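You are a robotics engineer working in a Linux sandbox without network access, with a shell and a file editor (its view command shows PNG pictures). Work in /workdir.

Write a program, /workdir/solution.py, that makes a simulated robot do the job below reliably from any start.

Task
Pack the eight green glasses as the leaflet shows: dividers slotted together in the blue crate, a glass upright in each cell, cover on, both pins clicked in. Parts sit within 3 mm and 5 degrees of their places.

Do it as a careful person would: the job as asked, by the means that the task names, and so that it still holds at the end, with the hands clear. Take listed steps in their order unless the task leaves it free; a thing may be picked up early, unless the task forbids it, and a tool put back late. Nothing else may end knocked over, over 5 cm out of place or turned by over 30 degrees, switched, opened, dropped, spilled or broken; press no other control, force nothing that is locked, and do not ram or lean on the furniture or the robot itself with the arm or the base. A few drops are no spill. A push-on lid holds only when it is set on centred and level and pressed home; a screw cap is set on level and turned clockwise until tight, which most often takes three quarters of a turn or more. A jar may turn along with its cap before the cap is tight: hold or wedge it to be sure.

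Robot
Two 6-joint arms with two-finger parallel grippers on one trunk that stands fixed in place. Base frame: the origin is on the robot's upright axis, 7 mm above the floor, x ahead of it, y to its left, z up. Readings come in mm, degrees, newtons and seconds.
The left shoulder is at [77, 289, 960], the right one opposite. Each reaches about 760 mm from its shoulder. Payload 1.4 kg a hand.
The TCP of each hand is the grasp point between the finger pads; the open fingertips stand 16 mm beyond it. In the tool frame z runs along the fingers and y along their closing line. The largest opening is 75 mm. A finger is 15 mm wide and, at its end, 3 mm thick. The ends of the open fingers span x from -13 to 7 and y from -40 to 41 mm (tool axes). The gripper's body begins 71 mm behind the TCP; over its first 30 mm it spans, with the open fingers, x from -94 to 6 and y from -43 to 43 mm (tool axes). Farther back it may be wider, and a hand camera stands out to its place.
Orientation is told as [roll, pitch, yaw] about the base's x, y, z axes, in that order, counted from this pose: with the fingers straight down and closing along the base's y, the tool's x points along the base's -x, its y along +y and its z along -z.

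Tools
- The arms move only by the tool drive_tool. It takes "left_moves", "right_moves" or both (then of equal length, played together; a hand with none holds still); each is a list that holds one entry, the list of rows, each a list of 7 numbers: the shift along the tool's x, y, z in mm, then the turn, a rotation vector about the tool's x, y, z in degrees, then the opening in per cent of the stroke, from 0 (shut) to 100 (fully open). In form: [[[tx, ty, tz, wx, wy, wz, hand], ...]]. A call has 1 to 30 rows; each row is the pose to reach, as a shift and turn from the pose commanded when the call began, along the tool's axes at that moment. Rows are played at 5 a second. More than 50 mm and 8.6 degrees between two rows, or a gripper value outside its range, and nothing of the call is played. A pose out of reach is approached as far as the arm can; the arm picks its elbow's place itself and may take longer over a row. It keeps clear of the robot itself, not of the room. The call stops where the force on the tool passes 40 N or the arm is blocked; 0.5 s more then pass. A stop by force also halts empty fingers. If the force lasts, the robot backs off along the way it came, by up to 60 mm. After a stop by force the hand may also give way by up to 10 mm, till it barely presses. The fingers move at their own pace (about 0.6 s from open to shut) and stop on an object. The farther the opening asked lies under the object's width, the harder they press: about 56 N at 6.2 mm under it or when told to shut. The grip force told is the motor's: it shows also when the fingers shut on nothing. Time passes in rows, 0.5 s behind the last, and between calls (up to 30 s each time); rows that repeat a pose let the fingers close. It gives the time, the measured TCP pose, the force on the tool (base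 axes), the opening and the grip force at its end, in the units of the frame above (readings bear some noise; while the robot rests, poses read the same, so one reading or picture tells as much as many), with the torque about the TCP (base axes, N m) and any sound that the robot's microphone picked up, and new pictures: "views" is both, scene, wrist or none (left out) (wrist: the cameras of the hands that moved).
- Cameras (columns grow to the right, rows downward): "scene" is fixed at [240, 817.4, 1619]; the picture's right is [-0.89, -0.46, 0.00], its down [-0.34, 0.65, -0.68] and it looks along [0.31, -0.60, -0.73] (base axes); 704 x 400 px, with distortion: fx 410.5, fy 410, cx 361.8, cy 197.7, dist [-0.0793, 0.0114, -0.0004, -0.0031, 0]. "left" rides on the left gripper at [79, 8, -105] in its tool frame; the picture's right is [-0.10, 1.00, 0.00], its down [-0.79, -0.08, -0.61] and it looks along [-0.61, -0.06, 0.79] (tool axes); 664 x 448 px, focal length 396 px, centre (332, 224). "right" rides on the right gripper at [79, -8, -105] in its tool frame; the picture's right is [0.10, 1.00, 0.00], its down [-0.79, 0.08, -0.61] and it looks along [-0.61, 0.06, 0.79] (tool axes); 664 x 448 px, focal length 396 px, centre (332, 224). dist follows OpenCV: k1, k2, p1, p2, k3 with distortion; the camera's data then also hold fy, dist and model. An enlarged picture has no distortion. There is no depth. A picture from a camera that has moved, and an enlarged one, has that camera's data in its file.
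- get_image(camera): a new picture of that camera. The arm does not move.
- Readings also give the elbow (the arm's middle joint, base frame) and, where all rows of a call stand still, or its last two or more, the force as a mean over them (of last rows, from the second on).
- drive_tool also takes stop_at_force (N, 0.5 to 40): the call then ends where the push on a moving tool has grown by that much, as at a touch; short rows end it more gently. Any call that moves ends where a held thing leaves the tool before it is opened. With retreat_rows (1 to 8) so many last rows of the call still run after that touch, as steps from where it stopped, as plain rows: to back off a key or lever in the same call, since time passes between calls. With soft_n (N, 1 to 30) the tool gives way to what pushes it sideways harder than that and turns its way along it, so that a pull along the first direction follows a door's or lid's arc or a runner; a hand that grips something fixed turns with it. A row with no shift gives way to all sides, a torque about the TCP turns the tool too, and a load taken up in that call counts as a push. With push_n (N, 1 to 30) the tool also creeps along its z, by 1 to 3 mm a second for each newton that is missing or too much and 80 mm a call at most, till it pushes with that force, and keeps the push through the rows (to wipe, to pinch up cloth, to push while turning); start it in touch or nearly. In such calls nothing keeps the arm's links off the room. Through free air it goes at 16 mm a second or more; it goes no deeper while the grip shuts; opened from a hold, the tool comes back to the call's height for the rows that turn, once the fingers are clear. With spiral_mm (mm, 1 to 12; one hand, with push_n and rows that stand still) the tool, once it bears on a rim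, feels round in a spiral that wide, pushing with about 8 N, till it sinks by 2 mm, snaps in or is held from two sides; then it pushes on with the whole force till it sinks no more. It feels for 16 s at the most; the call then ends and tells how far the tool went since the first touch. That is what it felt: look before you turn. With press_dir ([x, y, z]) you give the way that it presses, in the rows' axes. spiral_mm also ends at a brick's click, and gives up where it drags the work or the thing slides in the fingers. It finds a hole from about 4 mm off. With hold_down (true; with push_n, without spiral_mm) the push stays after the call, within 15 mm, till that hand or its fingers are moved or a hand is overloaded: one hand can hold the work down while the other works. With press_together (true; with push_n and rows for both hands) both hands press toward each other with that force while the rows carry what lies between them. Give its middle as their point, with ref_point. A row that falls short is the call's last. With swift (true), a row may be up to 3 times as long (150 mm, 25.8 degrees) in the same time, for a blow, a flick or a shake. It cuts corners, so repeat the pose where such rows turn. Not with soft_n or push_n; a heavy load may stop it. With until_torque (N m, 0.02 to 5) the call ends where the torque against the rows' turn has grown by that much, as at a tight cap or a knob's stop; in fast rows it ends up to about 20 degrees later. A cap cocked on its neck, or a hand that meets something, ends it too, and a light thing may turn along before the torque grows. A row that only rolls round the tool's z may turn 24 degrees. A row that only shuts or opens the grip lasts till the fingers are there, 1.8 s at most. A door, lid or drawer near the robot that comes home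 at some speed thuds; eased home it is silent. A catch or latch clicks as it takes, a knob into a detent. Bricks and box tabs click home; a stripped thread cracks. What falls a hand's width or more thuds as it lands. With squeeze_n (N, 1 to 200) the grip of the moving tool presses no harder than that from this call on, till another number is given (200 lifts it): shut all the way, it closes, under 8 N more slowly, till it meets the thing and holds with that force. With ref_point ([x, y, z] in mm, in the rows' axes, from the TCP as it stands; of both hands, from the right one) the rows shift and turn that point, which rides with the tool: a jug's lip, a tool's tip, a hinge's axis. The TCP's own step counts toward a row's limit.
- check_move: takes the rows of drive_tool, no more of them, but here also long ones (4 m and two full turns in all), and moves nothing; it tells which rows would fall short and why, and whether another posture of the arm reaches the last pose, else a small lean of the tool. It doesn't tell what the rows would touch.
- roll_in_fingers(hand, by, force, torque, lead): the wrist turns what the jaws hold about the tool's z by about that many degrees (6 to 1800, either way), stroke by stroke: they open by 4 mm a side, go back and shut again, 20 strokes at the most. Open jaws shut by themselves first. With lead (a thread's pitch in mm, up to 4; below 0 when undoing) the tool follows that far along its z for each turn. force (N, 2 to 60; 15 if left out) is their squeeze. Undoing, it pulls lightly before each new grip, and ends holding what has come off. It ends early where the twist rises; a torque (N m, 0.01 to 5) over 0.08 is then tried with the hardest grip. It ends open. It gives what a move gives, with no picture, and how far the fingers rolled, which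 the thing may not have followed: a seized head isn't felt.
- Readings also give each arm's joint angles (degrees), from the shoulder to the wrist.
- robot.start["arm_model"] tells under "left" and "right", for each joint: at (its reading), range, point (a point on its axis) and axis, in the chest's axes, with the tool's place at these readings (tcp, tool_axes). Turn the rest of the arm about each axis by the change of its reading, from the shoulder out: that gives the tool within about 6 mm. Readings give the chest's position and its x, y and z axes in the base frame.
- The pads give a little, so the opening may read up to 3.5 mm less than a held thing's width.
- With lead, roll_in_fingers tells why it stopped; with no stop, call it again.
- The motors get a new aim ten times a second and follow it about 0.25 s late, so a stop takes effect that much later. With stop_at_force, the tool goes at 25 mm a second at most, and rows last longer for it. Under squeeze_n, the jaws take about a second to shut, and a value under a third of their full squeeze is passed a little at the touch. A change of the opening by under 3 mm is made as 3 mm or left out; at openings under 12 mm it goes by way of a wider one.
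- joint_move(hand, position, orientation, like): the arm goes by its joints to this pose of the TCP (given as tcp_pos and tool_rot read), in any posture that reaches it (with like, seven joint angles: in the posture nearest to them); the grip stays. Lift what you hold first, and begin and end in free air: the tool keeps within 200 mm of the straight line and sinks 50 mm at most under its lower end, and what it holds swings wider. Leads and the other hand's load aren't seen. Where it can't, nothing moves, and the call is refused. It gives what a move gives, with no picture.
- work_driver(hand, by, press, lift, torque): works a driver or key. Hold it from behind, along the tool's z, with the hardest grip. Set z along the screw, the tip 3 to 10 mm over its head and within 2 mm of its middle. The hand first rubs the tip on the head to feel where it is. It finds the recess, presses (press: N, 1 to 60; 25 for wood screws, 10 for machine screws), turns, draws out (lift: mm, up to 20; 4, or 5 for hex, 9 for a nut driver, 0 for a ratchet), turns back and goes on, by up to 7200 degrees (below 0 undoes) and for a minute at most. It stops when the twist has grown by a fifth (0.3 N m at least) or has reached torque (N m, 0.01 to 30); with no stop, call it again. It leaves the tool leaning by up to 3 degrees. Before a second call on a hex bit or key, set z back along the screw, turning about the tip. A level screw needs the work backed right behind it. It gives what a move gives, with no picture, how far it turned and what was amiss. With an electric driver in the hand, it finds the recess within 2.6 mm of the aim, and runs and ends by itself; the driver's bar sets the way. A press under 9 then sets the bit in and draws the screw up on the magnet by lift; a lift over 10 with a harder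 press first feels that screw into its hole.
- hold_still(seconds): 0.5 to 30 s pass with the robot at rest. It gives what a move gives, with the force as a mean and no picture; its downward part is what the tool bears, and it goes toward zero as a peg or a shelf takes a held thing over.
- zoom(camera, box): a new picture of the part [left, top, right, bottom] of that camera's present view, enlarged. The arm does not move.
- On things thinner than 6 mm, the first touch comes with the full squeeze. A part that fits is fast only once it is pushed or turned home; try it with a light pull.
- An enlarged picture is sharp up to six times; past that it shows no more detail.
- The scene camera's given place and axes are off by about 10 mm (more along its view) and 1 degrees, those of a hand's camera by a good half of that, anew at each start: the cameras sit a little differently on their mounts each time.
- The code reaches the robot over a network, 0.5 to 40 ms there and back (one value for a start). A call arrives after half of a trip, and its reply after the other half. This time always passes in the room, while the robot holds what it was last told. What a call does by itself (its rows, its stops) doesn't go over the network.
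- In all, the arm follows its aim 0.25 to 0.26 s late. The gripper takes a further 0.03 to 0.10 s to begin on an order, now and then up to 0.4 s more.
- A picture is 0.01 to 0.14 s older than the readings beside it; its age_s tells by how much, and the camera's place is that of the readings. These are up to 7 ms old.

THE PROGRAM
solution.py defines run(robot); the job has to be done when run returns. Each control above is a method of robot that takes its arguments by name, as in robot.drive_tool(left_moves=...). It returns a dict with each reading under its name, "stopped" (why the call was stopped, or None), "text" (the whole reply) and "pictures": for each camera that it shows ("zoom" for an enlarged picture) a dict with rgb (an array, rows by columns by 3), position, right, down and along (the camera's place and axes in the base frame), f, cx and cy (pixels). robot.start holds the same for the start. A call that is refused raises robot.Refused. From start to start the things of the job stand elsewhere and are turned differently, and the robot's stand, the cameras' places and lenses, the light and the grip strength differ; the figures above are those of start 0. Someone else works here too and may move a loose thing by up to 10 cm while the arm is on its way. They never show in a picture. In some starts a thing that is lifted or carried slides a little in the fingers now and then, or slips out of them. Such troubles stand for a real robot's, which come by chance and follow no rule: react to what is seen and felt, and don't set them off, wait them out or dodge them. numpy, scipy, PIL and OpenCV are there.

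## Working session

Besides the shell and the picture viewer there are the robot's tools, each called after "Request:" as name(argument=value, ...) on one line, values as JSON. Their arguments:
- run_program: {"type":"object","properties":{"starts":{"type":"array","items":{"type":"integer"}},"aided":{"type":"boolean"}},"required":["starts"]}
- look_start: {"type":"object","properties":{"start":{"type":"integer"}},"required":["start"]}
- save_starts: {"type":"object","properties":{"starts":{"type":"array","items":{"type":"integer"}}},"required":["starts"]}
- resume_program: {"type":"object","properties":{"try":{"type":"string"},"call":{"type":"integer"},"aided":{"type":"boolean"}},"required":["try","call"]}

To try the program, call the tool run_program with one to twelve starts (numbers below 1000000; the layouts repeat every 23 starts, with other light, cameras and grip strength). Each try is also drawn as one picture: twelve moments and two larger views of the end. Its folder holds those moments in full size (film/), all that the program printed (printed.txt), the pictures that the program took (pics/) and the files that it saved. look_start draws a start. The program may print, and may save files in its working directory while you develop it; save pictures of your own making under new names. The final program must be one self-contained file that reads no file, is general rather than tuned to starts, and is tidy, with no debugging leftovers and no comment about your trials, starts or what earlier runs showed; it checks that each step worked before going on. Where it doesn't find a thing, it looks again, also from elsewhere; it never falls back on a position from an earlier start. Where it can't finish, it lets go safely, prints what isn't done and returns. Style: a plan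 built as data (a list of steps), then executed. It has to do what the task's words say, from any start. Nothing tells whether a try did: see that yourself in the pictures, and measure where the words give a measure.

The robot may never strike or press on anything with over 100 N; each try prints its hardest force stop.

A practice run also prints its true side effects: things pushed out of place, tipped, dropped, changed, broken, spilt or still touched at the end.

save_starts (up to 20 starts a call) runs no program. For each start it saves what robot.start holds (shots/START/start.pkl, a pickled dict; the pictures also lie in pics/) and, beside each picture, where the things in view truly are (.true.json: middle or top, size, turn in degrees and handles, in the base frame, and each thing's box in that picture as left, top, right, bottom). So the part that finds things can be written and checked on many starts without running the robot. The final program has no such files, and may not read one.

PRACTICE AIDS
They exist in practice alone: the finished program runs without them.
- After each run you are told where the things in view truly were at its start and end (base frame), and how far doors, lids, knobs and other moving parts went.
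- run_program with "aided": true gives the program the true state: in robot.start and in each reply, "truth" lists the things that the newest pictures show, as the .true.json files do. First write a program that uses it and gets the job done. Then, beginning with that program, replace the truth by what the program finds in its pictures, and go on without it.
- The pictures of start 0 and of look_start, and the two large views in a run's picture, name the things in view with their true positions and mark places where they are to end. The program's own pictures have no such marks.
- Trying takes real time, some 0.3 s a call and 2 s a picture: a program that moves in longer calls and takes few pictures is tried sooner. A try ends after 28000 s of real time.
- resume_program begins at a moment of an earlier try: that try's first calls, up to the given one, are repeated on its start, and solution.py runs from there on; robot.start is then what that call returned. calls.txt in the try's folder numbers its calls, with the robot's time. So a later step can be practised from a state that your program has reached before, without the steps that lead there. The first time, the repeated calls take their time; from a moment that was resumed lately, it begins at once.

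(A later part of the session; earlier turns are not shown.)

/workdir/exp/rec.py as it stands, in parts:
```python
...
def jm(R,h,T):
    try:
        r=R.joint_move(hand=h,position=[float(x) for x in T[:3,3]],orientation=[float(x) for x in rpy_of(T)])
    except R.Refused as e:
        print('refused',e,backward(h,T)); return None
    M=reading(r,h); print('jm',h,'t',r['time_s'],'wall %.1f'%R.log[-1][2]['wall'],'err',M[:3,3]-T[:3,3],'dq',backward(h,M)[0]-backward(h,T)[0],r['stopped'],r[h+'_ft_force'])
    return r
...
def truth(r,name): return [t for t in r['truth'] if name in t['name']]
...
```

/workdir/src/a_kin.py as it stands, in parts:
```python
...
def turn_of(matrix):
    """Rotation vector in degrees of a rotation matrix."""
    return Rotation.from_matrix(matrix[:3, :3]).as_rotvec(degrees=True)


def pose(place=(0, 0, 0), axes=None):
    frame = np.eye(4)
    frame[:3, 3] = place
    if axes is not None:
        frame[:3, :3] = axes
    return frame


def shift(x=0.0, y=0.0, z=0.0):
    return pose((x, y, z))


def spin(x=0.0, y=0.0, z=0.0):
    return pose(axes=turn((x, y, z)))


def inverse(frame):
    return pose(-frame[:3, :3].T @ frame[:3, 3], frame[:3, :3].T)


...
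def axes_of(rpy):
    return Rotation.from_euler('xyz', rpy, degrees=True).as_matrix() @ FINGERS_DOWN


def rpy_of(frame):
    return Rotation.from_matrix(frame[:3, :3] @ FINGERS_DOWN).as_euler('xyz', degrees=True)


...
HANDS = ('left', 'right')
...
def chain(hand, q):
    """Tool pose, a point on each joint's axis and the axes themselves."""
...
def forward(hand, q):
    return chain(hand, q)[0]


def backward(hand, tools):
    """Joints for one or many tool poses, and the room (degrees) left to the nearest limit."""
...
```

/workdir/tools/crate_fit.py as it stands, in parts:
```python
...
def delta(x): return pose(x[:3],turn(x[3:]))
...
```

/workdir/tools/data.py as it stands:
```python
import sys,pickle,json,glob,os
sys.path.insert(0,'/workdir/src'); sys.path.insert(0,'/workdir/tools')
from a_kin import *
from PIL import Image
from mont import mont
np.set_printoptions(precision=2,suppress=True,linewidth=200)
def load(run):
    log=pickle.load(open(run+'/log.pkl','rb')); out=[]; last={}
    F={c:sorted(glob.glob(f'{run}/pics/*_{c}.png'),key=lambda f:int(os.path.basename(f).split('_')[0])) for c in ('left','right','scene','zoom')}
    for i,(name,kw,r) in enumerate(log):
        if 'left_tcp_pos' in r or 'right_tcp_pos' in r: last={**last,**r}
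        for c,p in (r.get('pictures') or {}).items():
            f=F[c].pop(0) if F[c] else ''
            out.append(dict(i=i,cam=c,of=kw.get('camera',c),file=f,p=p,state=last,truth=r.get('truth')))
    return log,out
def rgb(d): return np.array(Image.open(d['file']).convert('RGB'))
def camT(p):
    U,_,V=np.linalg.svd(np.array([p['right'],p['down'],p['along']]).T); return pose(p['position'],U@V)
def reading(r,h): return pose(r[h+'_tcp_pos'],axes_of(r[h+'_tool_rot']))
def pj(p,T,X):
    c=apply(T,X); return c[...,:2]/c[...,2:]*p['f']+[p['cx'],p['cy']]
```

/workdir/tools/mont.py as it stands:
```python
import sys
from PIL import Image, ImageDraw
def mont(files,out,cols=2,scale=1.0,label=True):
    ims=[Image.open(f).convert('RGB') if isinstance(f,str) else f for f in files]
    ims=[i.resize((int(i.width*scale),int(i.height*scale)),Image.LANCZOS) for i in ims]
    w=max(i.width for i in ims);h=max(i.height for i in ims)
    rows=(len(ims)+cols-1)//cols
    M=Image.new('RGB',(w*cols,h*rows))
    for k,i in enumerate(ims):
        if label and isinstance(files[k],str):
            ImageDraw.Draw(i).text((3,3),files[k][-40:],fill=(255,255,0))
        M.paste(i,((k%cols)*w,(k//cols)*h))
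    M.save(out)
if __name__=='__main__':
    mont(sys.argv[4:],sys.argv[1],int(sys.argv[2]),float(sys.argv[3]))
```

```bash
cd /workdir; cat > tools/arm_id1.py <<'E'
from crate_fit import *
from scipy.optimize import least_squares
res=pickle.load(open('/tmp/res2.pkl','rb'))
def grav(h,q):
    T,P,A=chain(h,q)
    # (mass, place, joints upto)
    items=[(1.47,(P[1]+P[2])/2,2),(0.98,(P[2]+P[3])/2,3),(0.47,P[3]+.75*(P[4]-P[3])-55*A[4],4),(0.40,P[4]+3*A[5],5),(0.7,P[4]+85*A[5],6)]
    t=np.zeros(6)
    for m,c,n in items:
        for j in range(n): t[j]+=A[j]@np.cross(c-P[j],[0,0,-9.81*m])/1000
    return t
for run in sorted(set(r['run'] for r in res)):
  log=pickle.load(open(run+'/log.pkl','rb'))
  for h in HANDS:
    rs=[r for r in res if r['run']==run and r['h']==h]
    if np.median([r['q'] for r in rs])<.7: continue
    prev=None
    for r in rs:
        r['g']=grav(h,r['j']); 
        pj_=[l for l in log[:r['d']['i']-2] if 'left_tcp_pos' in l[2]][-1]
        r['dir']=np.clip((r['j']-backward(h,reading(pj_[2],h))[0])/1,-1,1)
        kw=log[r['d']['i']-2][1]; r['lag']=backward(h,pose(kw['position'],axes_of(kw['orientation'])))[0]-r['j']
        C=np.linalg.inv(r['H'])*.6**2+np.diag([.1,.1,.1,.02,.02,.02])**2; r['W']=np.linalg.cholesky(np.linalg.inv(C)).T
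    print(run,h)
    for name,feat in (('off',lambda r:np.zeros((6,0))),('grav',lambda r:np.diag(r['g'])[:,1:5]),('dir',lambda r:np.diag(r['dir'])),('grav+dir',lambda r:np.c_[np.diag(r['g'])[:,1:5],np.diag(r['dir'])]),
         ('grav+lag',lambda r:np.c_[np.diag(r['g'])[:,1:5],np.diag(r['lag'])]),
         ('grav+gain',lambda r:np.c_[np.diag(r['g'])[:,1:5],np.diag(r['j']-[0,40,80,50,0,0])/57]),
         ('grav+sgn',lambda r:np.c_[np.diag(r['g'])[:,1:5],np.diag(np.tanh(r['g']/.05))[:,4:5]])):
        F=[feat(r) for r in rs]
        def f(x,w=True):
            o=[]
            for r,Fr in zip(rs,F):
                E=inverse(inverse(forward(h,r['j']+x[:6]+Fr@x[16:])@r['mount']@delta(x[6:12]))@r['C']@delta([*x[12:15],0,0,x[15]]))@r['T']
                e=np.r_[E[:3,3],np.degrees(cv2.Rodrigues(E[:3,:3])[0].ravel())]; o+=list(r['W']@e if w else e)
            return np.r_[o,x[:16]/[3,3,3,3,3,3,10,10,10,.7,.7,.7,.3,.3,.3,.3],x[16:]*.3] if w else np.array(o).reshape(-1,6)
        s=least_squares(f,np.zeros(16+F[0].shape[1]),loss='soft_l1',xtol=1e-3,ftol=1e-3);x=s.x
        print('  %-9s %.0f'%(name,s.cost),np.sqrt((f(x,False)**2).mean(0)),x[16:], x[:12] if name=='grav+dir' else '')
E
time python3 tools/arm_id1.py
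```

```text
runs/005_start10 right
  off       568 [0.65 0.71 0.53 0.23 0.23 0.14] [] 
  grav      546 [0.66 0.64 0.5  0.24 0.23 0.14] [0.02 0.02 0.31 0.23] 
  dir       513 [0.6  0.7  0.5  0.21 0.23 0.13] [-0.05 -0.03 -0.02 -0.04  0.   -0.04] 
  grav+dir  498 [0.57 0.63 0.48 0.22 0.23 0.13] [ 0.02  0.06  0.21  0.16 -0.05 -0.02  0.   -0.02  0.01 -0.03] [-0.54  0.18 -0.33  0.78 -0.15 -1.59 -3.58  0.67 13.05  0.13 -0.24 -0.26]
  grav+lag  436 [0.52 0.57 0.46 0.22 0.22 0.11] [ 0.02  0.05  0.19  0.09 -0.83 -0.05  0.02 -0.03 -0.08 -0.16] 
  grav+gain 500 [0.59 0.53 0.48 0.27 0.21 0.14] [ 0.13  0.11 -0.01  5.99  0.   -0.45  0.46  0.04  3.07  0.01] 
  grav+sgn  514 [0.64 0.58 0.5  0.23 0.25 0.14] [ 0.01  0.02  0.27 -0.58  0.16] 
runs/005_start19 left
  off       650 [0.87 0.61 0.75 0.25 0.33 0.13] [] 
  grav      570 [0.7  0.79 0.5  0.26 0.24 0.12] [ 0.03 -0.01  0.37 -0.77] 
  dir       577 [0.8  0.5  0.62 0.31 0.28 0.11] [-0.08 -0.03 -0.07 -0.1  -0.02 -0.02] 
  grav+dir  502 [0.72 0.58 0.41 0.28 0.21 0.12] [ 0.02 -0.05  0.3  -0.78 -0.09 -0.05 -0.05 -0.07 -0.04 -0.01] [-0.85 -0.31  0.73 -0.55 -2.23  4.41  3.28 -1.01  4.77 -0.58 -0.5  -0.18]
  grav+lag  524 [0.67 0.69 0.5  0.26 0.22 0.13] [ 0.04 -0.02  0.35 -0.73 -0.59 -0.09  0.08  0.09 -0.11  0.02] 
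  grav+gain 538 [0.71 0.79 0.52 0.27 0.22 0.13] [ 0.17 -0.11  0.33  5.93  0.03 -0.83  0.32  0.11  3.68 -0.01] 
  grav+sgn  553 [0.66 0.81 0.53 0.25 0.25 0.11] [ 0.03  0.02  0.41 -1.27  0.13] 
runs/005_start19 right
  off       486 [0.75 0.74 0.43 0.21 0.14 0.15] [] 
  grav      470 [0.71 0.77 0.35 0.22 0.13 0.15] [ 0.01 -0.01  0.23 -0.07] 
  dir       339 [0.66 0.45 0.3  0.2  0.12 0.12] [-0.11 -0.03 -0.01 -0.02 -0.02 -0.05] 
  grav+dir  324 [0.57 0.5  0.31 0.21 0.11 0.12] [ 0.01  0.1   0.17 -0.04 -0.12 -0.03  0.01 -0.01 -0.02 -0.05] [-0.14  0.28 -0.68  0.6   0.54 -0.8  -2.05  3.82 14.15 -0.22 -0.38 -0.28]
  grav+lag  275 [0.49 0.41 0.29 0.21 0.11 0.1 ] [ 0.01  0.07  0.22 -0.04 -0.7  -0.08 -0.03 -0.05 -0.09 -0.22] 
  grav+gain 454 [0.67 0.77 0.37 0.22 0.12 0.15] [ 0.04  0.11 -0.05  1.45  0.05  0.13  0.29 -0.05  0.82 -0.01] 
  grav+sgn  448 [0.65 0.69 0.38 0.21 0.13 0.15] [ 0.01 -0.06  0.18 -0.63  0.14] 
runs/005_start2 left
  off       397 [0.6  0.71 0.35 0.08 0.08 0.09] [] 
  grav      372 [0.57 0.7  0.3  0.07 0.09 0.09] [0.04 0.01 0.27 0.25] 
  dir       209 [0.39 0.39 0.26 0.07 0.08 0.08] [-0.13 -0.01 -0.02 -0.02 -0.03 -0.03] 
  grav+dir  194 [0.34 0.37 0.25 0.07 0.09 0.08] [ 0.03  0.02  0.2   0.28 -0.13 -0.02 -0.01 -0.01 -0.02 -0.03] [-1.14 -0.34  0.06 -1.07 -2.63  0.5  -2.3   1.58  0.01  0.03 -0.16 -0.03]
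  grav+lag  225 [0.41 0.46 0.27 0.07 0.07 0.06] [ 0.03  0.    0.19  0.19 -0.75 -0.02 -0.   -0.04 -0.09 -0.22] 
  grav+gain 342 [0.53 0.66 0.29 0.07 0.09 0.09] [ 0.09 -0.01  0.14  7.1  -0.07 -0.27  0.2   0.08  3.78 -0.01] 
  grav+sgn  372 [0.57 0.7  0.3  0.07 0.09 0.09] [0.04 0.01 0.27 0.19 0.02] 
runs/005_start2 right
  off       703 [0.76 0.72 0.65 0.23 0.2  0.15] [] 
  grav      642 [0.68 0.83 0.6  0.35 0.14 0.15] [-0.    0.02  0.35 -0.66] 
  dir       547 [0.59 0.57 0.5  0.28 0.17 0.12] [-0.12 -0.03 -0.01 -0.04  0.   -0.02] 
  grav+dir  504 [0.49 0.61 0.54 0.33 0.12 0.14] [-0.02  0.13  0.19 -0.63 -0.14 -0.03  0.   -0.03 -0.04 -0.02] [-0.98  0.78 -0.68  3.16  0.18  2.1  -3.41 -0.83 -0.01  0.45 -0.52 -0.16]
  grav+lag  467 [0.45 0.52 0.5  0.32 0.13 0.12] [-0.02  0.08  0.16 -0.63 -0.81 -0.06 -0.05 -0.15 -0.14 -0.02] 
  grav+gain 633 [0.65 0.83 0.58 0.33 0.14 0.15] [-0.03  0.12  0.18  0.24 -0.    0.37  0.24  0.05  0.46 -0.  ] 
  grav+sgn  634 [0.62 0.76 0.61 0.34 0.13 0.15] [-0.01 -0.02  0.28 -1.07  0.1 ] 
runs/005_start3 left
  off       660 [0.72 0.73 0.59 0.26 0.2  0.13] [] 
  grav      572 [0.7  0.52 0.42 0.25 0.21 0.13] [0.05 0.01 0.68 0.44] 
  dir       581 [0.7  0.74 0.45 0.24 0.19 0.11] [-0.09 -0.02 -0.01 -0.08 -0.05 -0.02] 
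  grav+dir  525 [0.68 0.54 0.42 0.22 0.21 0.11] [ 0.03  0.01  0.59  0.15 -0.08 -0.04 -0.01 -0.   -0.06 -0.02] [ 0.78  0.31 -0.44  3.07  0.62  1.37 -6.22  1.39  6.47 -0.51  0.71  0.87]
  grav+lag  477 [0.49 0.53 0.44 0.23 0.21 0.1 ] [ 0.04  0.03  0.58  0.2  -0.65 -0.11 -0.09 -0.16 -0.15 -0.13] 
  grav+gain 525 [0.7  0.51 0.48 0.2  0.22 0.13] [ 0.27 -0.07  0.53  2.79 -0.27 -1.69  0.21  0.01  1.39 -0.03] 
  grav+sgn  563 [0.67 0.5  0.43 0.25 0.21 0.13] [0.05 0.02 0.67 0.05 0.1 ] 
runs/005_start3 right
  off       770 [0.72 0.92 0.66 0.36 0.2  0.16] [] 
  grav      738 [0.71 0.81 0.52 0.43 0.2  0.15] [0.08 0.07 0.37 0.11] 
  dir       657 [0.72 0.86 0.58 0.33 0.2  0.13] [-0.09 -0.07 -0.06 -0.08  0.   -0.02] 
  grav+dir  634 [0.66 0.7  0.53 0.36 0.19 0.13] [ 0.07  0.14  0.2   0.11 -0.08 -0.08 -0.05 -0.07  0.02 -0.02] [ 1.49 -0.57 -0.32 -2.66  1.29  0.28  2.53 -4.35  1.36 -0.21  0.13  0.07]
  grav+lag  590 [0.51 0.56 0.53 0.4  0.18 0.14] [ 0.06  0.09  0.31 -0.1  -0.84 -0.19 -0.12 -0.1  -0.15 -0.1 ] 
  grav+gain 698 [0.66 0.76 0.54 0.42 0.19 0.16] [ 0.09  0.28 -0.3   4.96 -0.27 -0.18 -0.06 -0.63  2.51 -0.01] 
  grav+sgn  724 [0.68 0.82 0.54 0.4  0.2  0.15] [ 0.05 -0.02  0.3  -0.41  0.14] 
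real	1m30.684s
user	1m29.851s
sys	0m0.148s
```

```bash
cd /workdir; cat > exp/e4.py <<'E'
def main(R):
    h='left'
    T=P(400,200,880,0,-10,-10); r=jm(R,h,T); st={'cmd':T}
    def drive(Ts,g=100,**kw):
        rows=[]
        for X in Ts:
            D=inverse(st['cmd'])@X; rows.append([*map(float,D[:3,3]),*map(float,turn_of(D)),g])
        r=R.drive_tool(**{h+'_moves':[rows]},**kw); st['cmd']=Ts[-1]; return r
    def show(tag,r):
        M=reading(r,h); q=backward(h,M)[0]
        print(tag,'t',r['time_s'],'moved',M[:3,3]-T[:3,3],'dq',q-backward(h,T)[0],'lag',backward(h,st['cmd'])[0]-q,r[h+'_ft_force'],r['stopped'])
    show('hold',R.hold_still(seconds=1)); show('hold',R.hold_still(seconds=3)); show('hold',R.hold_still(seconds=5))
    q0=backward(h,T)[0]
    for d in (.2,.4,.6,.8,1,1.2,1.4,1.2,1,.8,.6,.4,.2,0,-.2,-.4,-.6):
        show('all %.1f'%d,drive([forward(h,q0+d)]))
    show('hold',R.hold_still(seconds=3))
    for k in range(3):
        show('away',drive([forward(h,q0+np.array([2,-2,2,2,-2,2])*(-1)**k)]))
        show('back',drive([T]))
        show('dither',drive([forward(h,q0+np.array([.3,.4,.5,.4,.5,.5])*a) for a in (1.5,1.5,-1.2,-1.2,.9,.9,-.6,-.6,.3,.3,0)]))
    # descend on the table with force stop
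    st['cmd']=T=P(400,205,830,0,0,-10); 
    c=np.array(truth(R.start,'blue glass crate')[0]['centre'])
    jm(R,h,P(c[0],c[1]+40,860,0,0,-10))
    st['cmd']=T=P(c[0],c[1]+40,c[2]+25,0,0,-10); jm(R,h,T)
    r=drive([T@shift(0,0,k*2) for k in range(1,20)],stop_at_force=6); show('down',r); print(r['text'][:900])
    r=R.hold_still(seconds=1); show('hold',r)
    st['cmd']=reading(r,h)
    show('up',drive([st['cmd']@shift(0,0,-k*4) for k in range(1,4)]))
    T2=st['cmd'];q0=backward(h,T2)[0]
    show('dither',drive([forward(h,q0+np.array([.3,.4,.5,.4,.5,.5])*a) for a in (1.5,1.5,-1.2,-1.2,.9,.9,-.6,-.6,.3,.3,0)]))
    st['cmd']=T; jm(R,h,T)
    for k in range(16,40,2): show('press %d'%k,drive([T@shift(0,0,k)]))
    show('up',drive([T@shift(0,0,18)]))
    r=drive([st['cmd']]*8,push_n=10); show('push',r); print(r['text'][:500])
    st['cmd']=reading(r,h)
    show('up',drive([st['cmd']@shift(0,0,-k*10) for k in range(1,4)]))
E
cat src/a_kin.py exp/rec.py exp/e4.py > solution.py
```

```text
(no output)
```

Request:
run_program(starts=[3], aided=true)

```text
start 3: the program ran to its end; ended at 64 s after 53 calls; force stops 0; side effects: none; picture: runs/007_start3/film.png
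truly, at the start (base frame, mm): blue glass crate middle [387.0, 21.0, 766.0], turned 82.0 degrees; long divider middle [383.0, 391.0, 771.0], turned 7.0 degrees; short divider middle [453.0, 442.0, 771.0], turned 7.0 degrees; short divider middle [304.0, 425.0, 771.0], turned 7.0 degrees; short divider middle [374.0, 475.0, 771.0], turned 7.0 degrees; green dessert glass middle [551.0, -202.0, 784.0], turned -85.0 degrees; green dessert glass middle [576.0, -270.0, 784.0], turned 175.0 degrees; green dessert glass middle [619.0, -353.0, 780.0], turned -62.0 degrees; green dessert glass middle [471.0, -209.0, 784.0], turned -85.0 degrees; green dessert glass middle [477.0, -288.0, 784.0], turned -85.0 degrees; green dessert glass middle [484.0, -368.0, 784.0], turned -85.0 degrees; green dessert glass middle [391.0, -215.0, 784.0], turned -85.0 degrees; green dessert glass middle [358.0, -302.0, 784.0], turned -29.0 degrees; clear crate cover middle [394.0, 296.0, 783.0], turned 7.0 degrees; red locking pin middle [550.0, -349.0, 760.0], turned 12.0 degrees; red locking pin middle [348.0, -406.0, 760.0], turned -136.0 degrees
truly, at the end (base frame, mm): blue glass crate middle [387.0, 21.0, 766.0], turned 82.0 degrees; long divider middle [383.0, 391.0, 771.0], turned 7.0 degrees; short divider middle [453.0, 442.0, 771.0], turned 7.0 degrees; short divider middle [304.0, 425.0, 771.0], turned 7.0 degrees; short divider middle [374.0, 475.0, 771.0], turned 7.0 degrees; green dessert glass middle [551.0, -202.0, 784.0], turned -85.0 degrees; green dessert glass middle [576.0, -270.0, 784.0], turned 175.0 degrees; green dessert glass middle [619.0, -353.0, 780.0], turned -62.0 degrees; green dessert glass middle [471.0, -209.0, 784.0], turned -85.0 degrees; green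 dessert glass middle [477.0, -288.0, 784.0], turned -85.0 degrees; green dessert glass middle [484.0, -368.0, 784.0], turned -85.0 degrees; green dessert glass middle [391.0, -215.0, 784.0], turned -85.0 degrees; green dessert glass middle [358.0, -302.0, 784.0], turned -29.0 degrees; clear crate cover middle [423.0, 307.0, 783.0], turned 6.0 degrees; red locking pin middle [550.0, -349.0, 760.0], turned 12.0 degrees; red locking pin middle [348.0, -406.0, 760.0], turned -136.0 degrees
```

```bash
cd /workdir; D=$(ls -d runs/* | tail -1); grep -v "^right\|^chest" $D/out.txt | sed 's/  */ /g'
```

```text
jm left t 1.1 wall 1.4 err [-0.1 0.4 2.3] dq [ 0.1 -0.3 -0.13 0.32 0.11 0.1 ] None [-2.0, 1.1, 0.9]
hold t 2.7 moved [-0.5 -1. 2.1] dq [-0.09 -0.29 -0.09 0.26 0.21 0.11] lag [ 0.09 0.29 0.09 -0.26 -0.21 -0.11] [-3.2, 1.0, 0.4] None
hold t 6.2 moved [-0.5 -1. 2.1] dq [-0.09 -0.29 -0.09 0.26 0.21 0.11] lag [ 0.09 0.29 0.09 -0.26 -0.21 -0.11] [-3.0, 0.1, -0.3] None
hold t 11.7 moved [-0.5 -1. 2.1] dq [-0.09 -0.29 -0.09 0.26 0.21 0.11] lag [ 0.09 0.29 0.09 -0.26 -0.21 -0.11] [-2.9, 0.2, 0.2] None
all 0.2 t 12.4 moved [-1.3 0.7 0.7] dq [ 0.22 -0.38 0.37 -0.03 0.45 0.32] lag [-0.02 0.58 -0.17 0.23 -0.25 -0.12] [-0.8, -0.3, 1.4] None
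all 0.4 t 13.1 moved [-3.1 2. -3. ] dq [0.3 0.35 0.25 0.37 0.37 0.38] lag [0.1 0.05 0.15 0.03 0.03 0.02] [0.0, -1.4, 0.1] None
all 0.6 t 13.8 moved [-3.6 3.1 -3.5] dq [0.5 0.39 0.32 0.45 0.5 0.48] lag [0.1 0.21 0.28 0.15 0.1 0.12] [0.1, -0.4, 0.8] None
all 0.8 t 14.6 moved [-6.9 4.9 -6. ] dq [0.63 0.53 0.74 0.69 0.48 0.49] lag [0.17 0.27 0.06 0.11 0.32 0.31] [-0.7, 0.0, -0.4] None
all 1.0 t 15.3 moved [-9. 6.2 -7.8] dq [0.81 0.53 1.21 0.62 0.63 0.57] lag [ 0.19 0.47 -0.21 0.38 0.37 0.43] [-4.0, 0.9, 0.3] None
all 1.2 t 16.0 moved [-10.5 7.6 -9.5] dq [1.1 0.8 1.27 0.85 1.07 1.24] lag [ 0.1 0.4 -0.07 0.35 0.13 -0.04] [2.9, -2.1, 1.0] None
all 1.4 t 16.7 moved [-12.5 8.3 -11.2] dq [1.1 1.04 1.38 1.11 1.02 1.24] lag [0.3 0.36 0.02 0.29 0.38 0.16] [2.5, -0.7, 0.1] None
all 1.2 t 17.4 moved [-13.3 8.4 -11.7] dq [1.09 1.09 1.44 1.19 1.04 1.23] lag [ 0.11 0.11 -0.24 0.01 0.16 -0.03] [-2.8, 1.4, -0.7] None
all 1.0 t 18.2 moved [-11.8 7.6 -10.9] dq [1.01 1.1 1.21 1.11 1.02 1.25] lag [-0.01 -0.1 -0.21 -0.11 -0.02 -0.25] [0.7, -0.2, -0.4] None
all 0.8 t 18.9 moved [-10.8 6.3 -10. ] dq [0.85 0.94 1.19 0.89 0.94 0.9 ] lag [-0.05 -0.14 -0.39 -0.09 -0.14 -0.1 ] [3.2, 0.1, -1.6] None
all 0.6 t 19.7 moved [-8.3 5.4 -8. ] dq [0.79 0.8 0.88 0.75 0.88 0.85] lag [-0.19 -0.2 -0.28 -0.15 -0.28 -0.25] [4.5, -0.6, -0.6] None
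all 0.4 t 20.4 moved [-5.6 3.1 -6.3] dq [0.43 0.64 0.65 0.36 0.58 0.69] lag [-0.03 -0.24 -0.25 0.04 -0.18 -0.29] [1.8, 0.2, -1.2] None
all 0.2 t 21.3 moved [-2.1 1.9 -3.7] dq [0.37 0.5 0.2 0.16 0.45 0.35] lag [-0.17 -0.3 0. 0.04 -0.25 -0.15] [-4.0, 1.3, -1.0] None
all 0.0 t 22.0 moved [-1.8 1. -2.5] dq [0.24 0.35 0.12 0.19 0.41 0.23] lag [-0.24 -0.35 -0.12 -0.19 -0.41 -0.23] [0.1, 0.5, -0.8] None
all -0.2 t 22.7 moved [-0.2 -0.1 -0.8] dq [ 0.02 0.1 0.05 -0.07 0.13 0.12] lag [-0.22 -0.3 -0.25 -0.13 -0.33 -0.32] [0.2, 0.0, -0.8] None
all -0.4 t 23.4 moved [ 1.4 -1.5 1.7] dq [-0.24 -0.18 -0.15 -0.15 -0.16 -0.03] lag [-0.16 -0.22 -0.25 -0.25 -0.24 -0.37] [0.0, -0.2, -0.7] None
all -0.6 t 24.1 moved [ 2.8 -2.9 3.1] dq [-0.49 -0.33 -0.28 -0.34 -0.52 -0.56] lag [-0.11 -0.27 -0.32 -0.26 -0.08 -0.04] [0.0, 0.4, -0.2] None
hold t 27.6 moved [ 2.7 -2.9 3. ] dq [-0.5 -0.35 -0.23 -0.37 -0.52 -0.57] lag [-0.1 -0.25 -0.37 -0.23 -0.08 -0.03] [0.7, 0.5, -1.2] None
away t 28.4 moved [-9.7 21.9 2.3] dq [ 2.08 -1.63 1.77 1.65 -1.49 2.22] lag [-0.08 -0.37 0.23 0.35 -0.51 -0.22] [2.9, -0.7, -1.2] None
back t 29.1 moved [-1.7 3.6 1.7] dq [ 0.33 -0.72 0.6 0.05 -0.25 0.32] lag [-0.33 0.72 -0.6 -0.05 0.25 -0.32] [-6.3, 2.7, -0.4] None
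dither t 31.8 moved [-1.6 0.6 -0.1] dq [ 0.03 -0.17 0.26 0.11 0.01 -0.07] lag [-0.03 0.17 -0.26 -0.11 -0.01 0.07] [-2.1, 0.1, -1.6] None
away t 32.5 moved [ 8. -21.9 -2. ] dq [-1.93 1.52 -1.62 -1.66 1.78 -1.66] lag [-0.07 0.48 -0.38 -0.34 0.22 -0.34] [-4.2, 1.7, -1.0] None
back t 33.3 moved [ 0.4 -3.7 -0.9] dq [-0.45 0.16 -0.02 -0.36 0.08 -0.54] lag [ 0.45 -0.16 0.02 0.36 -0.08 0.54] [2.9, -2.0, 0.1] None
dither t 36.0 moved [-1. -0.1 0.2] dq [-0. -0.13 0.13 0.09 0.09 -0.1 ] lag [ 0. 0.13 -0.13 -0.09 -0.09 0.1 ] [0.3, -1.1, 0.0] None
away t 36.7 moved [-11.1 21.8 4.2] dq [ 1.97 -1.85 1.63 2.23 -1.59 2.11] lag [ 0.03 -0.15 0.37 -0.23 -0.41 -0.11] [5.2, -1.6, 0.3] None
back t 37.4 moved [-2.1 2.1 1.7] dq [ 0. -0.43 0.2 0.48 -0.46 0.1 ] lag [-0. 0.43 -0.2 -0.48 0.46 -0.1 ] [-5.7, 2.6, -0.4] None
dither t 40.1 moved [ 0.2 -0.7 1.5] dq [-0.1 -0.11 -0.2 0.22 -0.04 -0.19] lag [ 0.1 0.11 0.2 -0.22 0.04 0.19] [-1.3, 0.8, 1.0] None
jm left t 41.2 wall 1.0 err [0.5 1. 1.6] dq [ 0.08 -0.63 0.62 -0.49 -0.11 0.38] None [-6.6, 3.3, -1.0]
jm left t 42.0 wall 0.6 err [ 0.6 -0.2 2. ] dq [-0.04 -0.23 -0.12 0.16 -0.08 0.26] None [-3.3, 1.9, 1.3]
down t 44.7 moved [ -0.8 0.6 -16.8] dq [-0.04 1.67 1.13 -2.67 -0.05 0.26] lag [ 0.04 2.48 0.72 -3.33 0.05 -0.26] [-1.0, 0.6, -0.2] stopped in row 11 (left hand): the force on the tool changed by as much as was asked; the commanded pose now lies on the row's line, as far along as the tool got
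time_s: 44.7
left_tcp_pos: [386.2, 61.6, 774.2]
left_tool_rot: [0.1, 0.1, -10.3]
left_ft_force: [-1.0, 0.6, -0.2]
left_wrist_torque: [0.01, -0.01, -0.02]
left_gripper_width: 75.1
left_gripper_force: 0.0
left_joint angles: [33.7, 49.6, 0.0, 81.8, 48.8, 90.0, 23.4]
left_elbow: [243.9, 176.8, 1131.0]
left joints allow a turn about the tool's z of: [150.0, -90.0]
stopped in row 11 (left hand): the force on the tool changed by as much as was asked; the commanded pose now lies on the row's line, as far along
hold t 46.2 moved [ -0.8 0.6 -16.8] dq [-0.04 1.67 1.13 -2.67 -0.05 0.26] lag [ 0.04 2.48 0.72 -3.33 0.05 -0.26] [-0.6, 0.4, -0.7] None
up t 47.4 moved [-1.8 0.6 -8.9] dq [-0.09 0.96 0.53 -1.04 -0.02 0.11] lag [ 0.05 -0.54 -0.09 0.31 -0.03 0.15] [0.4, -0.7, -0.8] None
dither t 50.1 moved [-0.6 0.5 -4. ] dq [ 0.1 0.56 0.03 -0.27 0.25 0.2 ] lag [-0.14 -0.15 0.41 -0.46 -0.3 0.06] [-1.4, 0.9, 0.2] None
jm left t 50.8 wall 0.6 err [ 0. 0.3 -1.6] dq [ 0.12 0.45 -0.37 0.24 0.25 0.22] None [0.6, 0.2, -0.9]
press 16 t 51.5 moved [ 2.5 -1.3 -11.7] dq [ 0.13 1.59 -0.05 -1.75 0.24 0.13] lag [-0.13 0.06 0.99 -0.85 -0.24 -0.13] [-0.2, 0.3, 1.7] None
press 18 t 52.3 moved [ 1.7 -1.2 -14.7] dq [ 0.07 1.98 0.02 -1.99 0.22 0.17] lag [-0.07 -0.11 1.02 -0.93 -0.22 -0.17] [0.1, -0.3, 0.4] None
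press 20 t 53.0 moved [ 1. -0.8 -16.9] dq [ 0.06 2.04 0.46 -2.49 0.22 0.16] lag [-0.06 0.05 0.69 -0.74 -0.22 -0.16] [0.7, -1.0, 1.1] None
press 22 t 53.7 moved [ 1.3 -1.1 -18.8] dq [ 0.05 2.33 0.39 -2.71 0.22 0.15] lag [-0.05 -0.02 0.85 -0.84 -0.22 -0.15] [0.4, -0.8, 1.8] None
press 24 t 54.4 moved [ 0.6 -0.8 -20.1] dq [ 0.03 2.32 0.75 -3.05 0.22 0.13] lag [-0.03 0.21 0.58 -0.8 -0.22 -0.13] [-0.2, 0.6, 0.7] None
press 26 t 55.1 moved [ 0.8 -0.6 -23.9] dq [ 0.08 2.84 0.75 -3.49 0.26 0.18] lag [-0.08 -0.08 0.66 -0.68 -0.26 -0.18] [-0.5, 0.2, 0.3] None
press 28 t 55.9 moved [ 1.1 -0.9 -24.4] dq [ 0.06 2.89 0.76 -3.64 0.22 0.16] lag [-0.06 0.09 0.74 -0.84 -0.22 -0.16] [0.0, 0.2, 0.5] None
press 30 t 56.6 moved [ 1. -1.2 -26.7] dq [ 0.04 3.05 1.04 -4.2 0.28 0.14] lag [-0.04 0.17 0.54 -0.58 -0.28 -0.14] [0.9, 0.3, 0.6] None
press 32 t 57.3 moved [ 0.8 -1.2 -27. ] dq [-0.01 3.08 1.05 -4.21 0.18 0.09] lag [ 0.01 0.36 0.6 -0.88 -0.18 -0.09] [-2.6, 2.2, 0.6] None
press 34 t 58.0 moved [ 1.4 -1.1 -27.2] dq [ 0.08 3.15 0.96 -4.23 0.27 0.08] lag [-0.08 0.52 0.76 -1.16 -0.27 -0.08] [-1.0, -0.9, 2.3] None
press 36 t 58.8 moved [ 1.5 -1.1 -27.3] dq [ 0.09 3.18 0.93 -4.23 0.27 0.09] lag [-0.09 0.73 0.85 -1.46 -0.27 -0.09] [-0.7, 1.4, 2.6] None
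press 38 t 59.5 moved [ 1.5 -1.2 -27.4] dq [ 0.06 3.12 1.05 -4.38 0.24 0.16] lag [-0.06 1.03 0.8 -1.61 -0.24 -0.16] [-1.2, 0.2, 3.9] None
up t 60.3 moved [ -2.8 1. -22.9] dq [-0.07 2.81 0.71 -2.49 0.12 0.14] lag [ 0.07 -0.94 0.33 -0.43 -0.12 -0.14] [5.8, -3.5, -2.4] None
push t 62.4 moved [ 2.5 -2.8 -27.9] dq [-0.05 3.24 0.9 -4.67 0.21 0.05] lag [ 0.05 -1.37 0.14 1.75 -0.21 -0.05] [-0.6, 1.1, 6.2] None
time_s: 62.4
left_tcp_pos: [389.5, 58.2, 763.1]
left_tool_rot: [-0.4, -0.4, -10.1]
left_ft_force: [-0.6, 1.1, 6.2]
left_mean force: [-0.51, 0.88, 4.97]
left_wrist_torque: [-0.12, 0.01, -0.03]
left_gripper_width: 74.7
left_gripper_force: 0.0
left_joint angles: [33.7, 51.2, 0.0, 81.5, 46.8, 89.8, 23.6]
left_elbow: [248.1, 174.9, 1125.1]
up t 63.5 moved [ -2.2 0.9 -21.1] dq [ 0.02 2.47 0.85 -2.55 0.23 0.12] lag [-0.05 -2.46 -1.49 2.64 -0.02 -0.06] [0.6, 0.5, -0.9] None
```

```bash
cd /workdir; cat > exp/e5.py <<'E'
def main(R):
    h='left'
    t=truth(R.start,'blue glass crate')[0]; c=np.array(t['centre'])
    T=P(c[0]-30,c[1],880,0,0,0); r=jm(R,h,T); st={'cmd':T}; L=[]
    def drive(Ts,g=0,**kw):
        rows=[]
        for X in Ts:
            D=inverse(st['cmd'])@X; rows.append([*map(float,D[:3,3]),*map(float,turn_of(D)),g])
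        r=R.drive_tool(**{h+'_moves':[rows]},**kw); st['cmd']=Ts[-1]; return r
    def show(tag,r):
        M=reading(r,h); q=backward(h,M)[0]; L.append((tag,q,backward(h,st['cmd'])[0],r.get(h+'_mean force',r[h+'_ft_force']),r[h+'_wrist_torque']))
        print(tag,'moved',M[:3,3]-T[:3,3],turn_of(M@inverse(T)).round(1),'lag',backward(h,st['cmd'])[0]-q,L[-1][3],r['stopped'] or '')
    drive([T]*4)
    for k in range(6): show('zero',drive([T]))
    for k in range(4): show('zero3',drive([T]*3))
    for k in range(4): show('tiny',drive([T@shift(0,0,.05*(k%2))]))
    for k in range(5):
        drive([T@shift(0,0,-10)]); show('rep',drive([T]))
    for k in range(5):
        drive([T@shift(0,0,-10)]); show('slow',drive([T@shift(0,0,-z) for z in (8,6,4,3,2,1,.5,0)]))
    for k in range(3):
        drive([T@shift(0,0,-10)]); r=R.joint_move(hand=h,position=list(T[:3,3]),orientation=list(rpy_of(T))); st['cmd']=T; show('jm',r); show('  hold',R.hold_still(seconds=.5))
    T=P(c[0]-30,c[1],c[2]-3,0,0,0)
    drive([T@shift(0,0,-z) for z in (80,50,20,10,5,0)])
    for z in (5,10,20,30,40): show('press %d'%z,drive([T@shift(0,0,z)]*4))
    for x,y in ((8,0),(-8,0),(0,8),(0,-8)): show('side',drive([T@shift(x,y,40)]*4))
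    for a in ((4,0,0),(-4,0,0),(0,4,0),(0,-4,0),(0,0,4),(0,0,-4)): show('rot',drive([T@shift(0,0,40)@spin(*a)]*4))
    drive([T@shift(0,0,z) for z in (20,0,-15)])
    for x in range(30,180,15): show('drag %d'%x,drive([T@shift(x-7,0,-15)]+[T@shift(x,0,-15)]*3))
    drive([T@shift(150,0,-z) for z in (15,50,90,130)])
    pickle.dump(L,open('L.pkl','wb'))
E
cat src/a_kin.py exp/rec.py exp/e5.py > solution.py
```

```text
(no output)
```

Request:
run_program(starts=[2], aided=true)

```text
start 2: the program ran to its end; ended at 81 s after 73 calls; force stops 0; side effects: none; picture: runs/008_start2/film.png
truly, at the start (base frame, mm): blue glass crate middle [444.0, 17.0, 768.0], turned 1.0 degrees; long divider middle [444.0, 423.0, 773.0], turned 7.0 degrees; short divider middle [514.0, 473.0, 773.0], turned 7.0 degrees; short divider middle [365.0, 456.0, 773.0], turned 7.0 degrees; short divider middle [435.0, 507.0, 773.0], turned 7.0 degrees; green dessert glass middle [516.0, -111.0, 778.0], turned -133.0 degrees; green dessert glass middle [584.0, -268.0, 786.0], turned -84.0 degrees; green dessert glass middle [629.0, -361.0, 786.0], turned 2.0 degrees; green dessert glass middle [501.0, -216.0, 786.0], turned -134.0 degrees; green dessert glass middle [517.0, -316.0, 786.0], turned 140.0 degrees; green dessert glass middle [343.0, -309.0, 783.0], turned -1.0 degrees; green dessert glass middle [386.0, -186.0, 786.0], turned 122.0 degrees; green dessert glass middle [425.0, -285.0, 786.0], turned -84.0 degrees; clear crate cover middle [455.0, 328.0, 786.0], turned 7.0 degrees; red locking pin middle [521.0, -380.0, 763.0], turned 12.0 degrees; red locking pin middle [441.0, -391.0, 763.0], turned -132.0 degrees
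truly, at the end (base frame, mm): blue glass crate middle [396.0, 13.0, 768.0], turned 1.0 degrees; long divider middle [444.0, 423.0, 773.0], turned 7.0 degrees; short divider middle [514.0, 473.0, 773.0], turned 7.0 degrees; short divider middle [365.0, 456.0, 773.0], turned 7.0 degrees; short divider middle [435.0, 507.0, 773.0], turned 7.0 degrees; green dessert glass middle [516.0, -111.0, 778.0], turned -133.0 degrees; green dessert glass middle [584.0, -268.0, 786.0], turned -84.0 degrees; green dessert glass middle [629.0, -361.0, 786.0], turned 2.0 degrees; green dessert glass middle [501.0, -216.0, 786.0], turned -134.0 degrees; green dessert glass middle [517.0, -316.0, 786.0], turned 140.0 degrees; green dessert glass middle [343.0, -309.0, 783.0], turned -1.0 degrees; green dessert glass middle [386.0, -186.0, 786.0], turned 122.0 degrees; green dessert glass middle [425.0, -285.0, 786.0], turned -84.0 degrees; clear crate cover middle [455.0, 328.0, 786.0], turned 7.0 degrees; red locking pin middle [441.0, -391.0, 763.0], turned -132.0 degrees; glass board middle [490.0, -278.0, 758.0], turned -84.0 degrees
```

```bash
cd /workdir; D=$(ls -d runs/* | tail -1); grep -v "^right\|^chest" $D/out.txt | sed 's/  */ /g'; cat > tools/kfit.py <<'E'
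from data import *
def J(h,q):
    T,P,A=chain(h,q); return np.c_[np.cross(A,T[:3,3]-P)/1000,A]
L=pickle.load(open(sys.argv[1]+'/L.pkl','rb'))
tau=np.array([J('left',l[1])@np.r_[l[3],l[4]] for l in L]); lag=np.radians([l[2]-l[1] for l in L])
for j in range(6): print(j,np.polyfit(lag[:,j],tau[:,j],1),np.corrcoef(lag[:,j],tau[:,j])[0,1].round(2))
for run in sorted(glob.glob('runs/005*')):
  log=pickle.load(open(run+'/log.pkl','rb'))
  for h in HANDS:
    tau=[];lag=[]
    for a,b in zip(log,log[1:]):
        if a[0]=='joint_move' and b[0]=='hold_still' and a[1]['hand']==h:
            q=backward(h,reading(b[2],h))[0]; lag.append(backward(h,pose(a[1]['position'],axes_of(a[1]['orientation'])))[0]-q); tau.append(J(h,q)@np.r_[b[2][h+'_mean force'],b[2][h+'_wrist_torque']])
    tau=np.array(tau);lag=np.array(lag)
    print(run,h,np.array([np.polyfit(np.radians(lag[:,j]),tau[:,j],1)[0] for j in range(6)]).round(0),lag.mean(0),lag.std(0))
E
python3 tools/kfit.py $D
```

```text
jm left t 1.4 wall 1.3 err [-1.7 -3.8 0.8] dq [-0.66 -0.52 0.67 -0.78 -0.32 0.34] None [-7.0, 4.2, -2.2]
zero moved [-0.3 -0.7 1.8] [-0. -0.2 -0.1] lag [ 0.13 0.16 0.14 -0.14 0.12 0.03] [-1.6, 1.35, -0.29] 
zero moved [-0.3 -0.7 1.8] [-0. -0.2 -0.1] lag [ 0.13 0.16 0.14 -0.14 0.12 0.03] [-1.72, 1.32, 0.03] 
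zero moved [-0.3 -0.7 1.8] [-0. -0.2 -0.1] lag [ 0.13 0.16 0.14 -0.14 0.12 0.03] [-1.59, 1.04, -0.08] 
zero moved [-0.3 -0.7 1.8] [-0. -0.2 -0.1] lag [ 0.13 0.16 0.14 -0.14 0.12 0.03] [-1.89, 1.45, 0.02] 
zero moved [-0.3 -0.7 1.8] [-0. -0.2 -0.1] lag [ 0.13 0.16 0.14 -0.14 0.12 0.03] [-1.68, 1.19, -0.27] 
zero moved [-0.3 -0.7 1.8] [-0. -0.2 -0.1] lag [ 0.13 0.16 0.14 -0.14 0.12 0.03] [-1.76, 1.09, -0.26] 
zero3 moved [-0.3 -0.7 1.8] [-0. -0.2 -0.1] lag [ 0.13 0.16 0.14 -0.14 0.12 0.03] [-1.92, 1.19, -0.08] 
zero3 moved [-0.3 -0.7 1.8] [-0. -0.2 -0.1] lag [ 0.13 0.16 0.14 -0.14 0.12 0.03] [-1.88, 1.33, -0.26] 
zero3 moved [-0.3 -0.7 1.8] [-0. -0.2 -0.1] lag [ 0.13 0.16 0.14 -0.14 0.12 0.03] [-1.91, 1.16, -0.27] 
zero3 moved [-0.3 -0.7 1.8] [-0. -0.2 -0.1] lag [ 0.13 0.16 0.14 -0.14 0.12 0.03] [-1.78, 1.29, 0.08] 
tiny moved [-0.3 -0.7 1.8] [-0. -0.2 -0.1] lag [ 0.13 0.16 0.14 -0.14 0.12 0.03] [-1.84, 1.03, -0.3] 
tiny moved [-0.3 -0.7 1.8] [-0. -0.2 -0.1] lag [ 0.13 0.16 0.16 -0.15 0.12 0.03] [-1.82, 1.17, 0.1] 
tiny moved [-0.3 -0.7 1.8] [-0. -0.2 -0.1] lag [ 0.13 0.16 0.14 -0.14 0.12 0.03] [-1.75, 1.32, -0.28] 
tiny moved [-0.3 -0.7 1.8] [-0. -0.2 -0.1] lag [ 0.13 0.16 0.16 -0.15 0.12 0.03] [-1.7, 1.49, -0.56] 
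rep moved [ 0.1 -0.8 2.5] [ 0.1 -0.1 -0.1] lag [ 0.12 -0.24 1.04 -0.77 0.14 0.02] [2.4, -2.0, 0.5] 
rep moved [ 0.2 -0.9 1.4] [ 0.1 -0.1 -0.1] lag [ 0.13 -0.28 0.85 -0.55 0.14 0.03] [2.8, -1.9, 1.1] 
rep moved [ 0.6 -0.8 2. ] [ 0.1 -0.1 -0.1] lag [ 0.09 -0.4 1.22 -0.79 0.14 -0.01] [1.2, -1.2, 0.4] 
rep moved [-1. 0.2 -2.3] [ 0.4 0.3 -0.1] lag [ 0.11 -0.41 0.19 -0.25 0.15 0.01] [4.8, -4.3, 1.2] 
rep moved [-0.4 -0.4 -0.4] [ 0.3 0.1 -0.1] lag [ 0.14 -0.4 0.64 -0.49 0.19 0.04] [3.2, -2.1, 0.8] 
slow moved [-1.5 -1.2 -0.7] [ 0.3 0.3 -0.2] lag [ 0.26 -0.52 0.75 -0.65 0.07 0.06] [-6.2, 4.5, -1.5] 
slow moved [-0.4 -0.4 0.1] [ 0.2 0.1 -0.1] lag [ 0.11 -0.31 0.59 -0.47 0.11 0.01] [2.4, -2.2, 0.0] 
slow moved [-1.4 0.3 -1. ] [ 0.4 0.3 -0.1] lag [ 0.13 -0.27 0.23 -0.43 0.15 0.03] [-7.5, 5.5, -2.6] 
slow moved [-0.8 0.3 -0.6] [ 0.3 0.1 -0.1] lag [ 0.1 -0.11 0.04 -0.19 0.19 -0. ] [1.7, -1.4, 0.7] 
slow moved [ 0. -0.7 1.4] [ 0.1 -0.1 -0.1] lag [ 0.12 -0.16 0.64 -0.45 0.14 0.02] [2.0, -1.5, 0.2] 
jm moved [-0.4 -0.6 0.1] [ 0.2 -0. -0.1] lag [ 0.15 -0.22 0.44 -0.33 0.16 0.05] [-2.5, 2.0, -0.6] 
 hold moved [-0.2 -0.3 0. ] [ 0.2 0.1 -0.1] lag [ 0.09 -0.35 0.64 -0.48 0.11 -0.01] [-1.29, 0.93, -0.12] 
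jm moved [-0.2 -0.2 0.5] [ 0.2 -0. -0.1] lag [ 0.1 -0.2 0.49 -0.4 0.16 -0. ] [1.7, -1.5, 0.4] 
 hold moved [-0.3 -0.2 0.5] [ 0.2 -0. -0.1] lag [ 0.1 -0.17 0.43 -0.37 0.16 0. ] [1.71, -1.42, 0.43] 
jm moved [ 0. -0.6 0.4] [ 0.1 -0.1 -0.1] lag [ 0.11 -0.12 0.34 -0.19 0.14 0.01] [6.7, -5.0, 1.7] 
 hold moved [ 0. -0.5 0.1] [ 0.1 -0. -0.1] lag [ 0.08 -0.23 0.46 -0.28 0.08 -0.02] [0.72, -1.18, 0.35] 
press 5 moved [ 1.7 -1.6 1.2] [-0.1 -0.4 -0. ] lag [ 0.09 0.44 0.7 -0.76 0.15 0.09] [3.9, -2.72, 2.85] 
press 10 moved [ 1.5 -1.8 1. ] [-0.1 -0.4 -0.1] lag [ 0.13 0.92 0.91 -1.45 0.15 0.03] [-0.68, 0.65, 4.24] 
press 20 moved [ 1.4 -2. 0.2] [-0.1 -0.4 -0.1] lag [ 0.15 1.89 1.23 -2.73 0.15 0.05] [-0.55, 0.7, 6.59] 
press 30 moved [ 1.6 -2. -0.1] [-0.2 -0.4 -0.1] lag [ 0.11 2.99 1.4 -3.95 0.07 0.01] [0.36, -0.05, 10.99] 
press 40 moved [ 1.6 -2. -0.6] [-0.3 -0.3 -0.2] lag [ 0.07 4.06 1.56 -5.21 -0.07 -0.13] [-4.13, 3.64, 12.54] 
side moved [-0.1 -3.1 -0.6] [-0.8 -1.1 -0.4] lag [-0.22 3.73 2.48 -4.85 -0.02 -0.63] [3.33, -0.45, 14.35] 
side moved [ 2.7 -1.5 -0.7] [ 0. 1.1 -0.4] lag [ 0.31 3.93 1.41 -6.24 -0.63 -0.09] [-5.37, 4.19, 13.28] 
side moved [ 2.4 -0.6 -0.5] [-1.6 -0.3 -0.4] lag [ 0.31 3.76 2.25 -4.85 -1.15 -0.09] [2.91, -2.47, 13.47] 
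side moved [ 0.7 -3.5 -0.6] [-0.4 0.9 -0.4] lag [-0.73 4.06 1.25 -5.82 -0.84 -1.13] [-4.17, 5.56, 13.39] 
rot moved [ 1. -1.9 -0.4] [-4.2 0.2 -0.2] lag [ 0.04 3.84 2.14 -6.04 -0.28 -0.15] [2.37, -0.39, 13.83] 
rot moved [ 0.8 -3.4 -0.9] [ 2.2 0.4 -0.4] lag [-0.27 4.2 0.98 -4.41 -1.66 -0.72] [-5.58, 4.66, 13.13] 
rot moved [ 2.3 -2.4 -0.1] [-0.7 3.7 -0.3] lag [-0.03 3.97 1.62 -4.96 -0.39 -0.31] [-2.16, 1.98, 12.92] 
rot moved [ 0.2 -2.9 -0.8] [-1.3 -3.3 -0.2] lag [-0.23 4.05 1.63 -5.48 -1.49 -0.43] [2.15, -0.89, 14.24] 
rot moved [ 1.5 -2.3 -0.7] [-0.8 -0.3 -4.3] lag [-0.04 4.28 1.06 -4.67 -0.53 -0.34] [-5.24, 4.38, 13.17] 
rot moved [ 1.3 -2. -0.5] [-0.6 -0.2 3.1] lag [ 0.05 4.19 1.34 -5.01 -0.35 -0.85] [0.7, 0.57, 12.58] 
drag 30 moved [-30.8 0.6 12. ] [-0.1 0.5 -0.1] lag [-0.13 -0.44 0. 0.1 -0.38 -0.23] [4.61, -2.58, -0.87] 
drag 45 moved [-45.9 0.3 12.3] [-0.1 0.5 0. ] lag [-0.1 -0.42 0.03 0.07 -0.39 -0.1 ] [4.35, -2.88, -1.06] 
drag 60 moved [-60.9 1. 12. ] [-0.1 0.6 0. ] lag [-0.2 -0.44 -0.06 0.1 -0.46 -0.2 ] [4.56, -3.19, -1.24] 
drag 75 moved [-75.6 0.1 13.3] [-0.1 0.6 -0.1] lag [-0.13 -0.47 0.31 -0.23 -0.47 -0.23] [3.35, -2.4, -1.08] 
drag 90 moved [-87.9 -0.1 13. ] [-0.1 -0. 0.1] lag [-0.22 -0.47 0.35 0.2 -0.07 -0.12] [3.6, -2.19, -0.86] 
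drag 105 moved [-92. -1.3 14.9] [-0.6 -2.3 0.5] lag [-0.68 -0.07 0.53 1.62 1.16 -0.22] [4.95, -1.84, 0.09] 
drag 120 moved [-100.4 -3.3 17.4] [-1.1 -3.8 0.7] lag [-0.89 0.35 0.68 2.43 1.93 -0.28] [5.76, -1.45, 0.88] 
drag 135 moved [-110.4 -4.9 17.4] [-1.3 -4.8 0.9] lag [-1.05 0.27 0.97 2.98 2.62 -0.21] [6.19, -1.43, 1.31] 
drag 150 moved [-121.9 -7.2 19.2] [-1.5 -5.5 1. ] lag [-1.13 0.39 1.38 3.06 3.07 -0.23] [6.23, -1.58, 2.4] 
drag 165 moved [-133.7 -8.9 20.8] [-2. -6.3 1.2] lag [-1.27 0.77 1.29 3.58 3.52 -0.26] [6.66, -1.04, 2.73] 
0 [-66.46   0.14] -0.94
1 [-70.45  -0.37] -0.92
2 [-84.8    0.23] -0.64
3 [-14.62  -0.25] -0.56
4 [-11.88   0.03] -0.88
5 [-6.98 -0.  ] -0.26
runs/005_start10 left [-13.  30. -85.  47.   0.   0.] [ 0.04  0.04 -0.08  0.11  0.   -0.  ] [0.14 0.44 0.46 0.37 0.29 0.3 ]
runs/005_start10 right [-16.  38. -90.  65.  -4.  -9.] [ 0.01  0.02 -0.05  0.01 -0.   -0.03] [0.1  0.43 0.46 0.34 0.3  0.29]
runs/005_start19 left [  2.  29. -92.  77.   0.  -6.] [ 0.03 -0.02  0.01 -0.03  0.02  0.04] [0.1  0.43 0.41 0.32 0.26 0.25]
runs/005_start19 right [-17.  38. -88.  67.  -1.  -8.] [ 0.01  0.01 -0.02  0.04  0.01  0.01] [0.18 0.45 0.46 0.33 0.31 0.26]
runs/005_start2 left [ -13.   26. -101.   77.    0.   -5.] [ 0.02  0.01  0.01 -0.01 -0.01 -0.  ] [0.14 0.37 0.35 0.22 0.27 0.3 ]
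runs/005_start2 right [-27.  37. -75.  55.  -1.  -4.] [ 0.03 -0.03 -0.05 -0.01  0.01 -0.01] [0.16 0.43 0.54 0.4  0.26 0.32]
runs/005_start3 left [ -19.   36. -105.   67.   -1.   -7.] [ 0.02  0.06 -0.05  0.03 -0.01  0.  ] [0.13 0.43 0.43 0.39 0.39 0.25]
runs/005_start3 right [-19.  29. -91.  59.  -2.  -4.] [ 0.03  0.   -0.02  0.01  0.06  0.01] [0.16 0.43 0.42 0.28 0.37 0.29]
```

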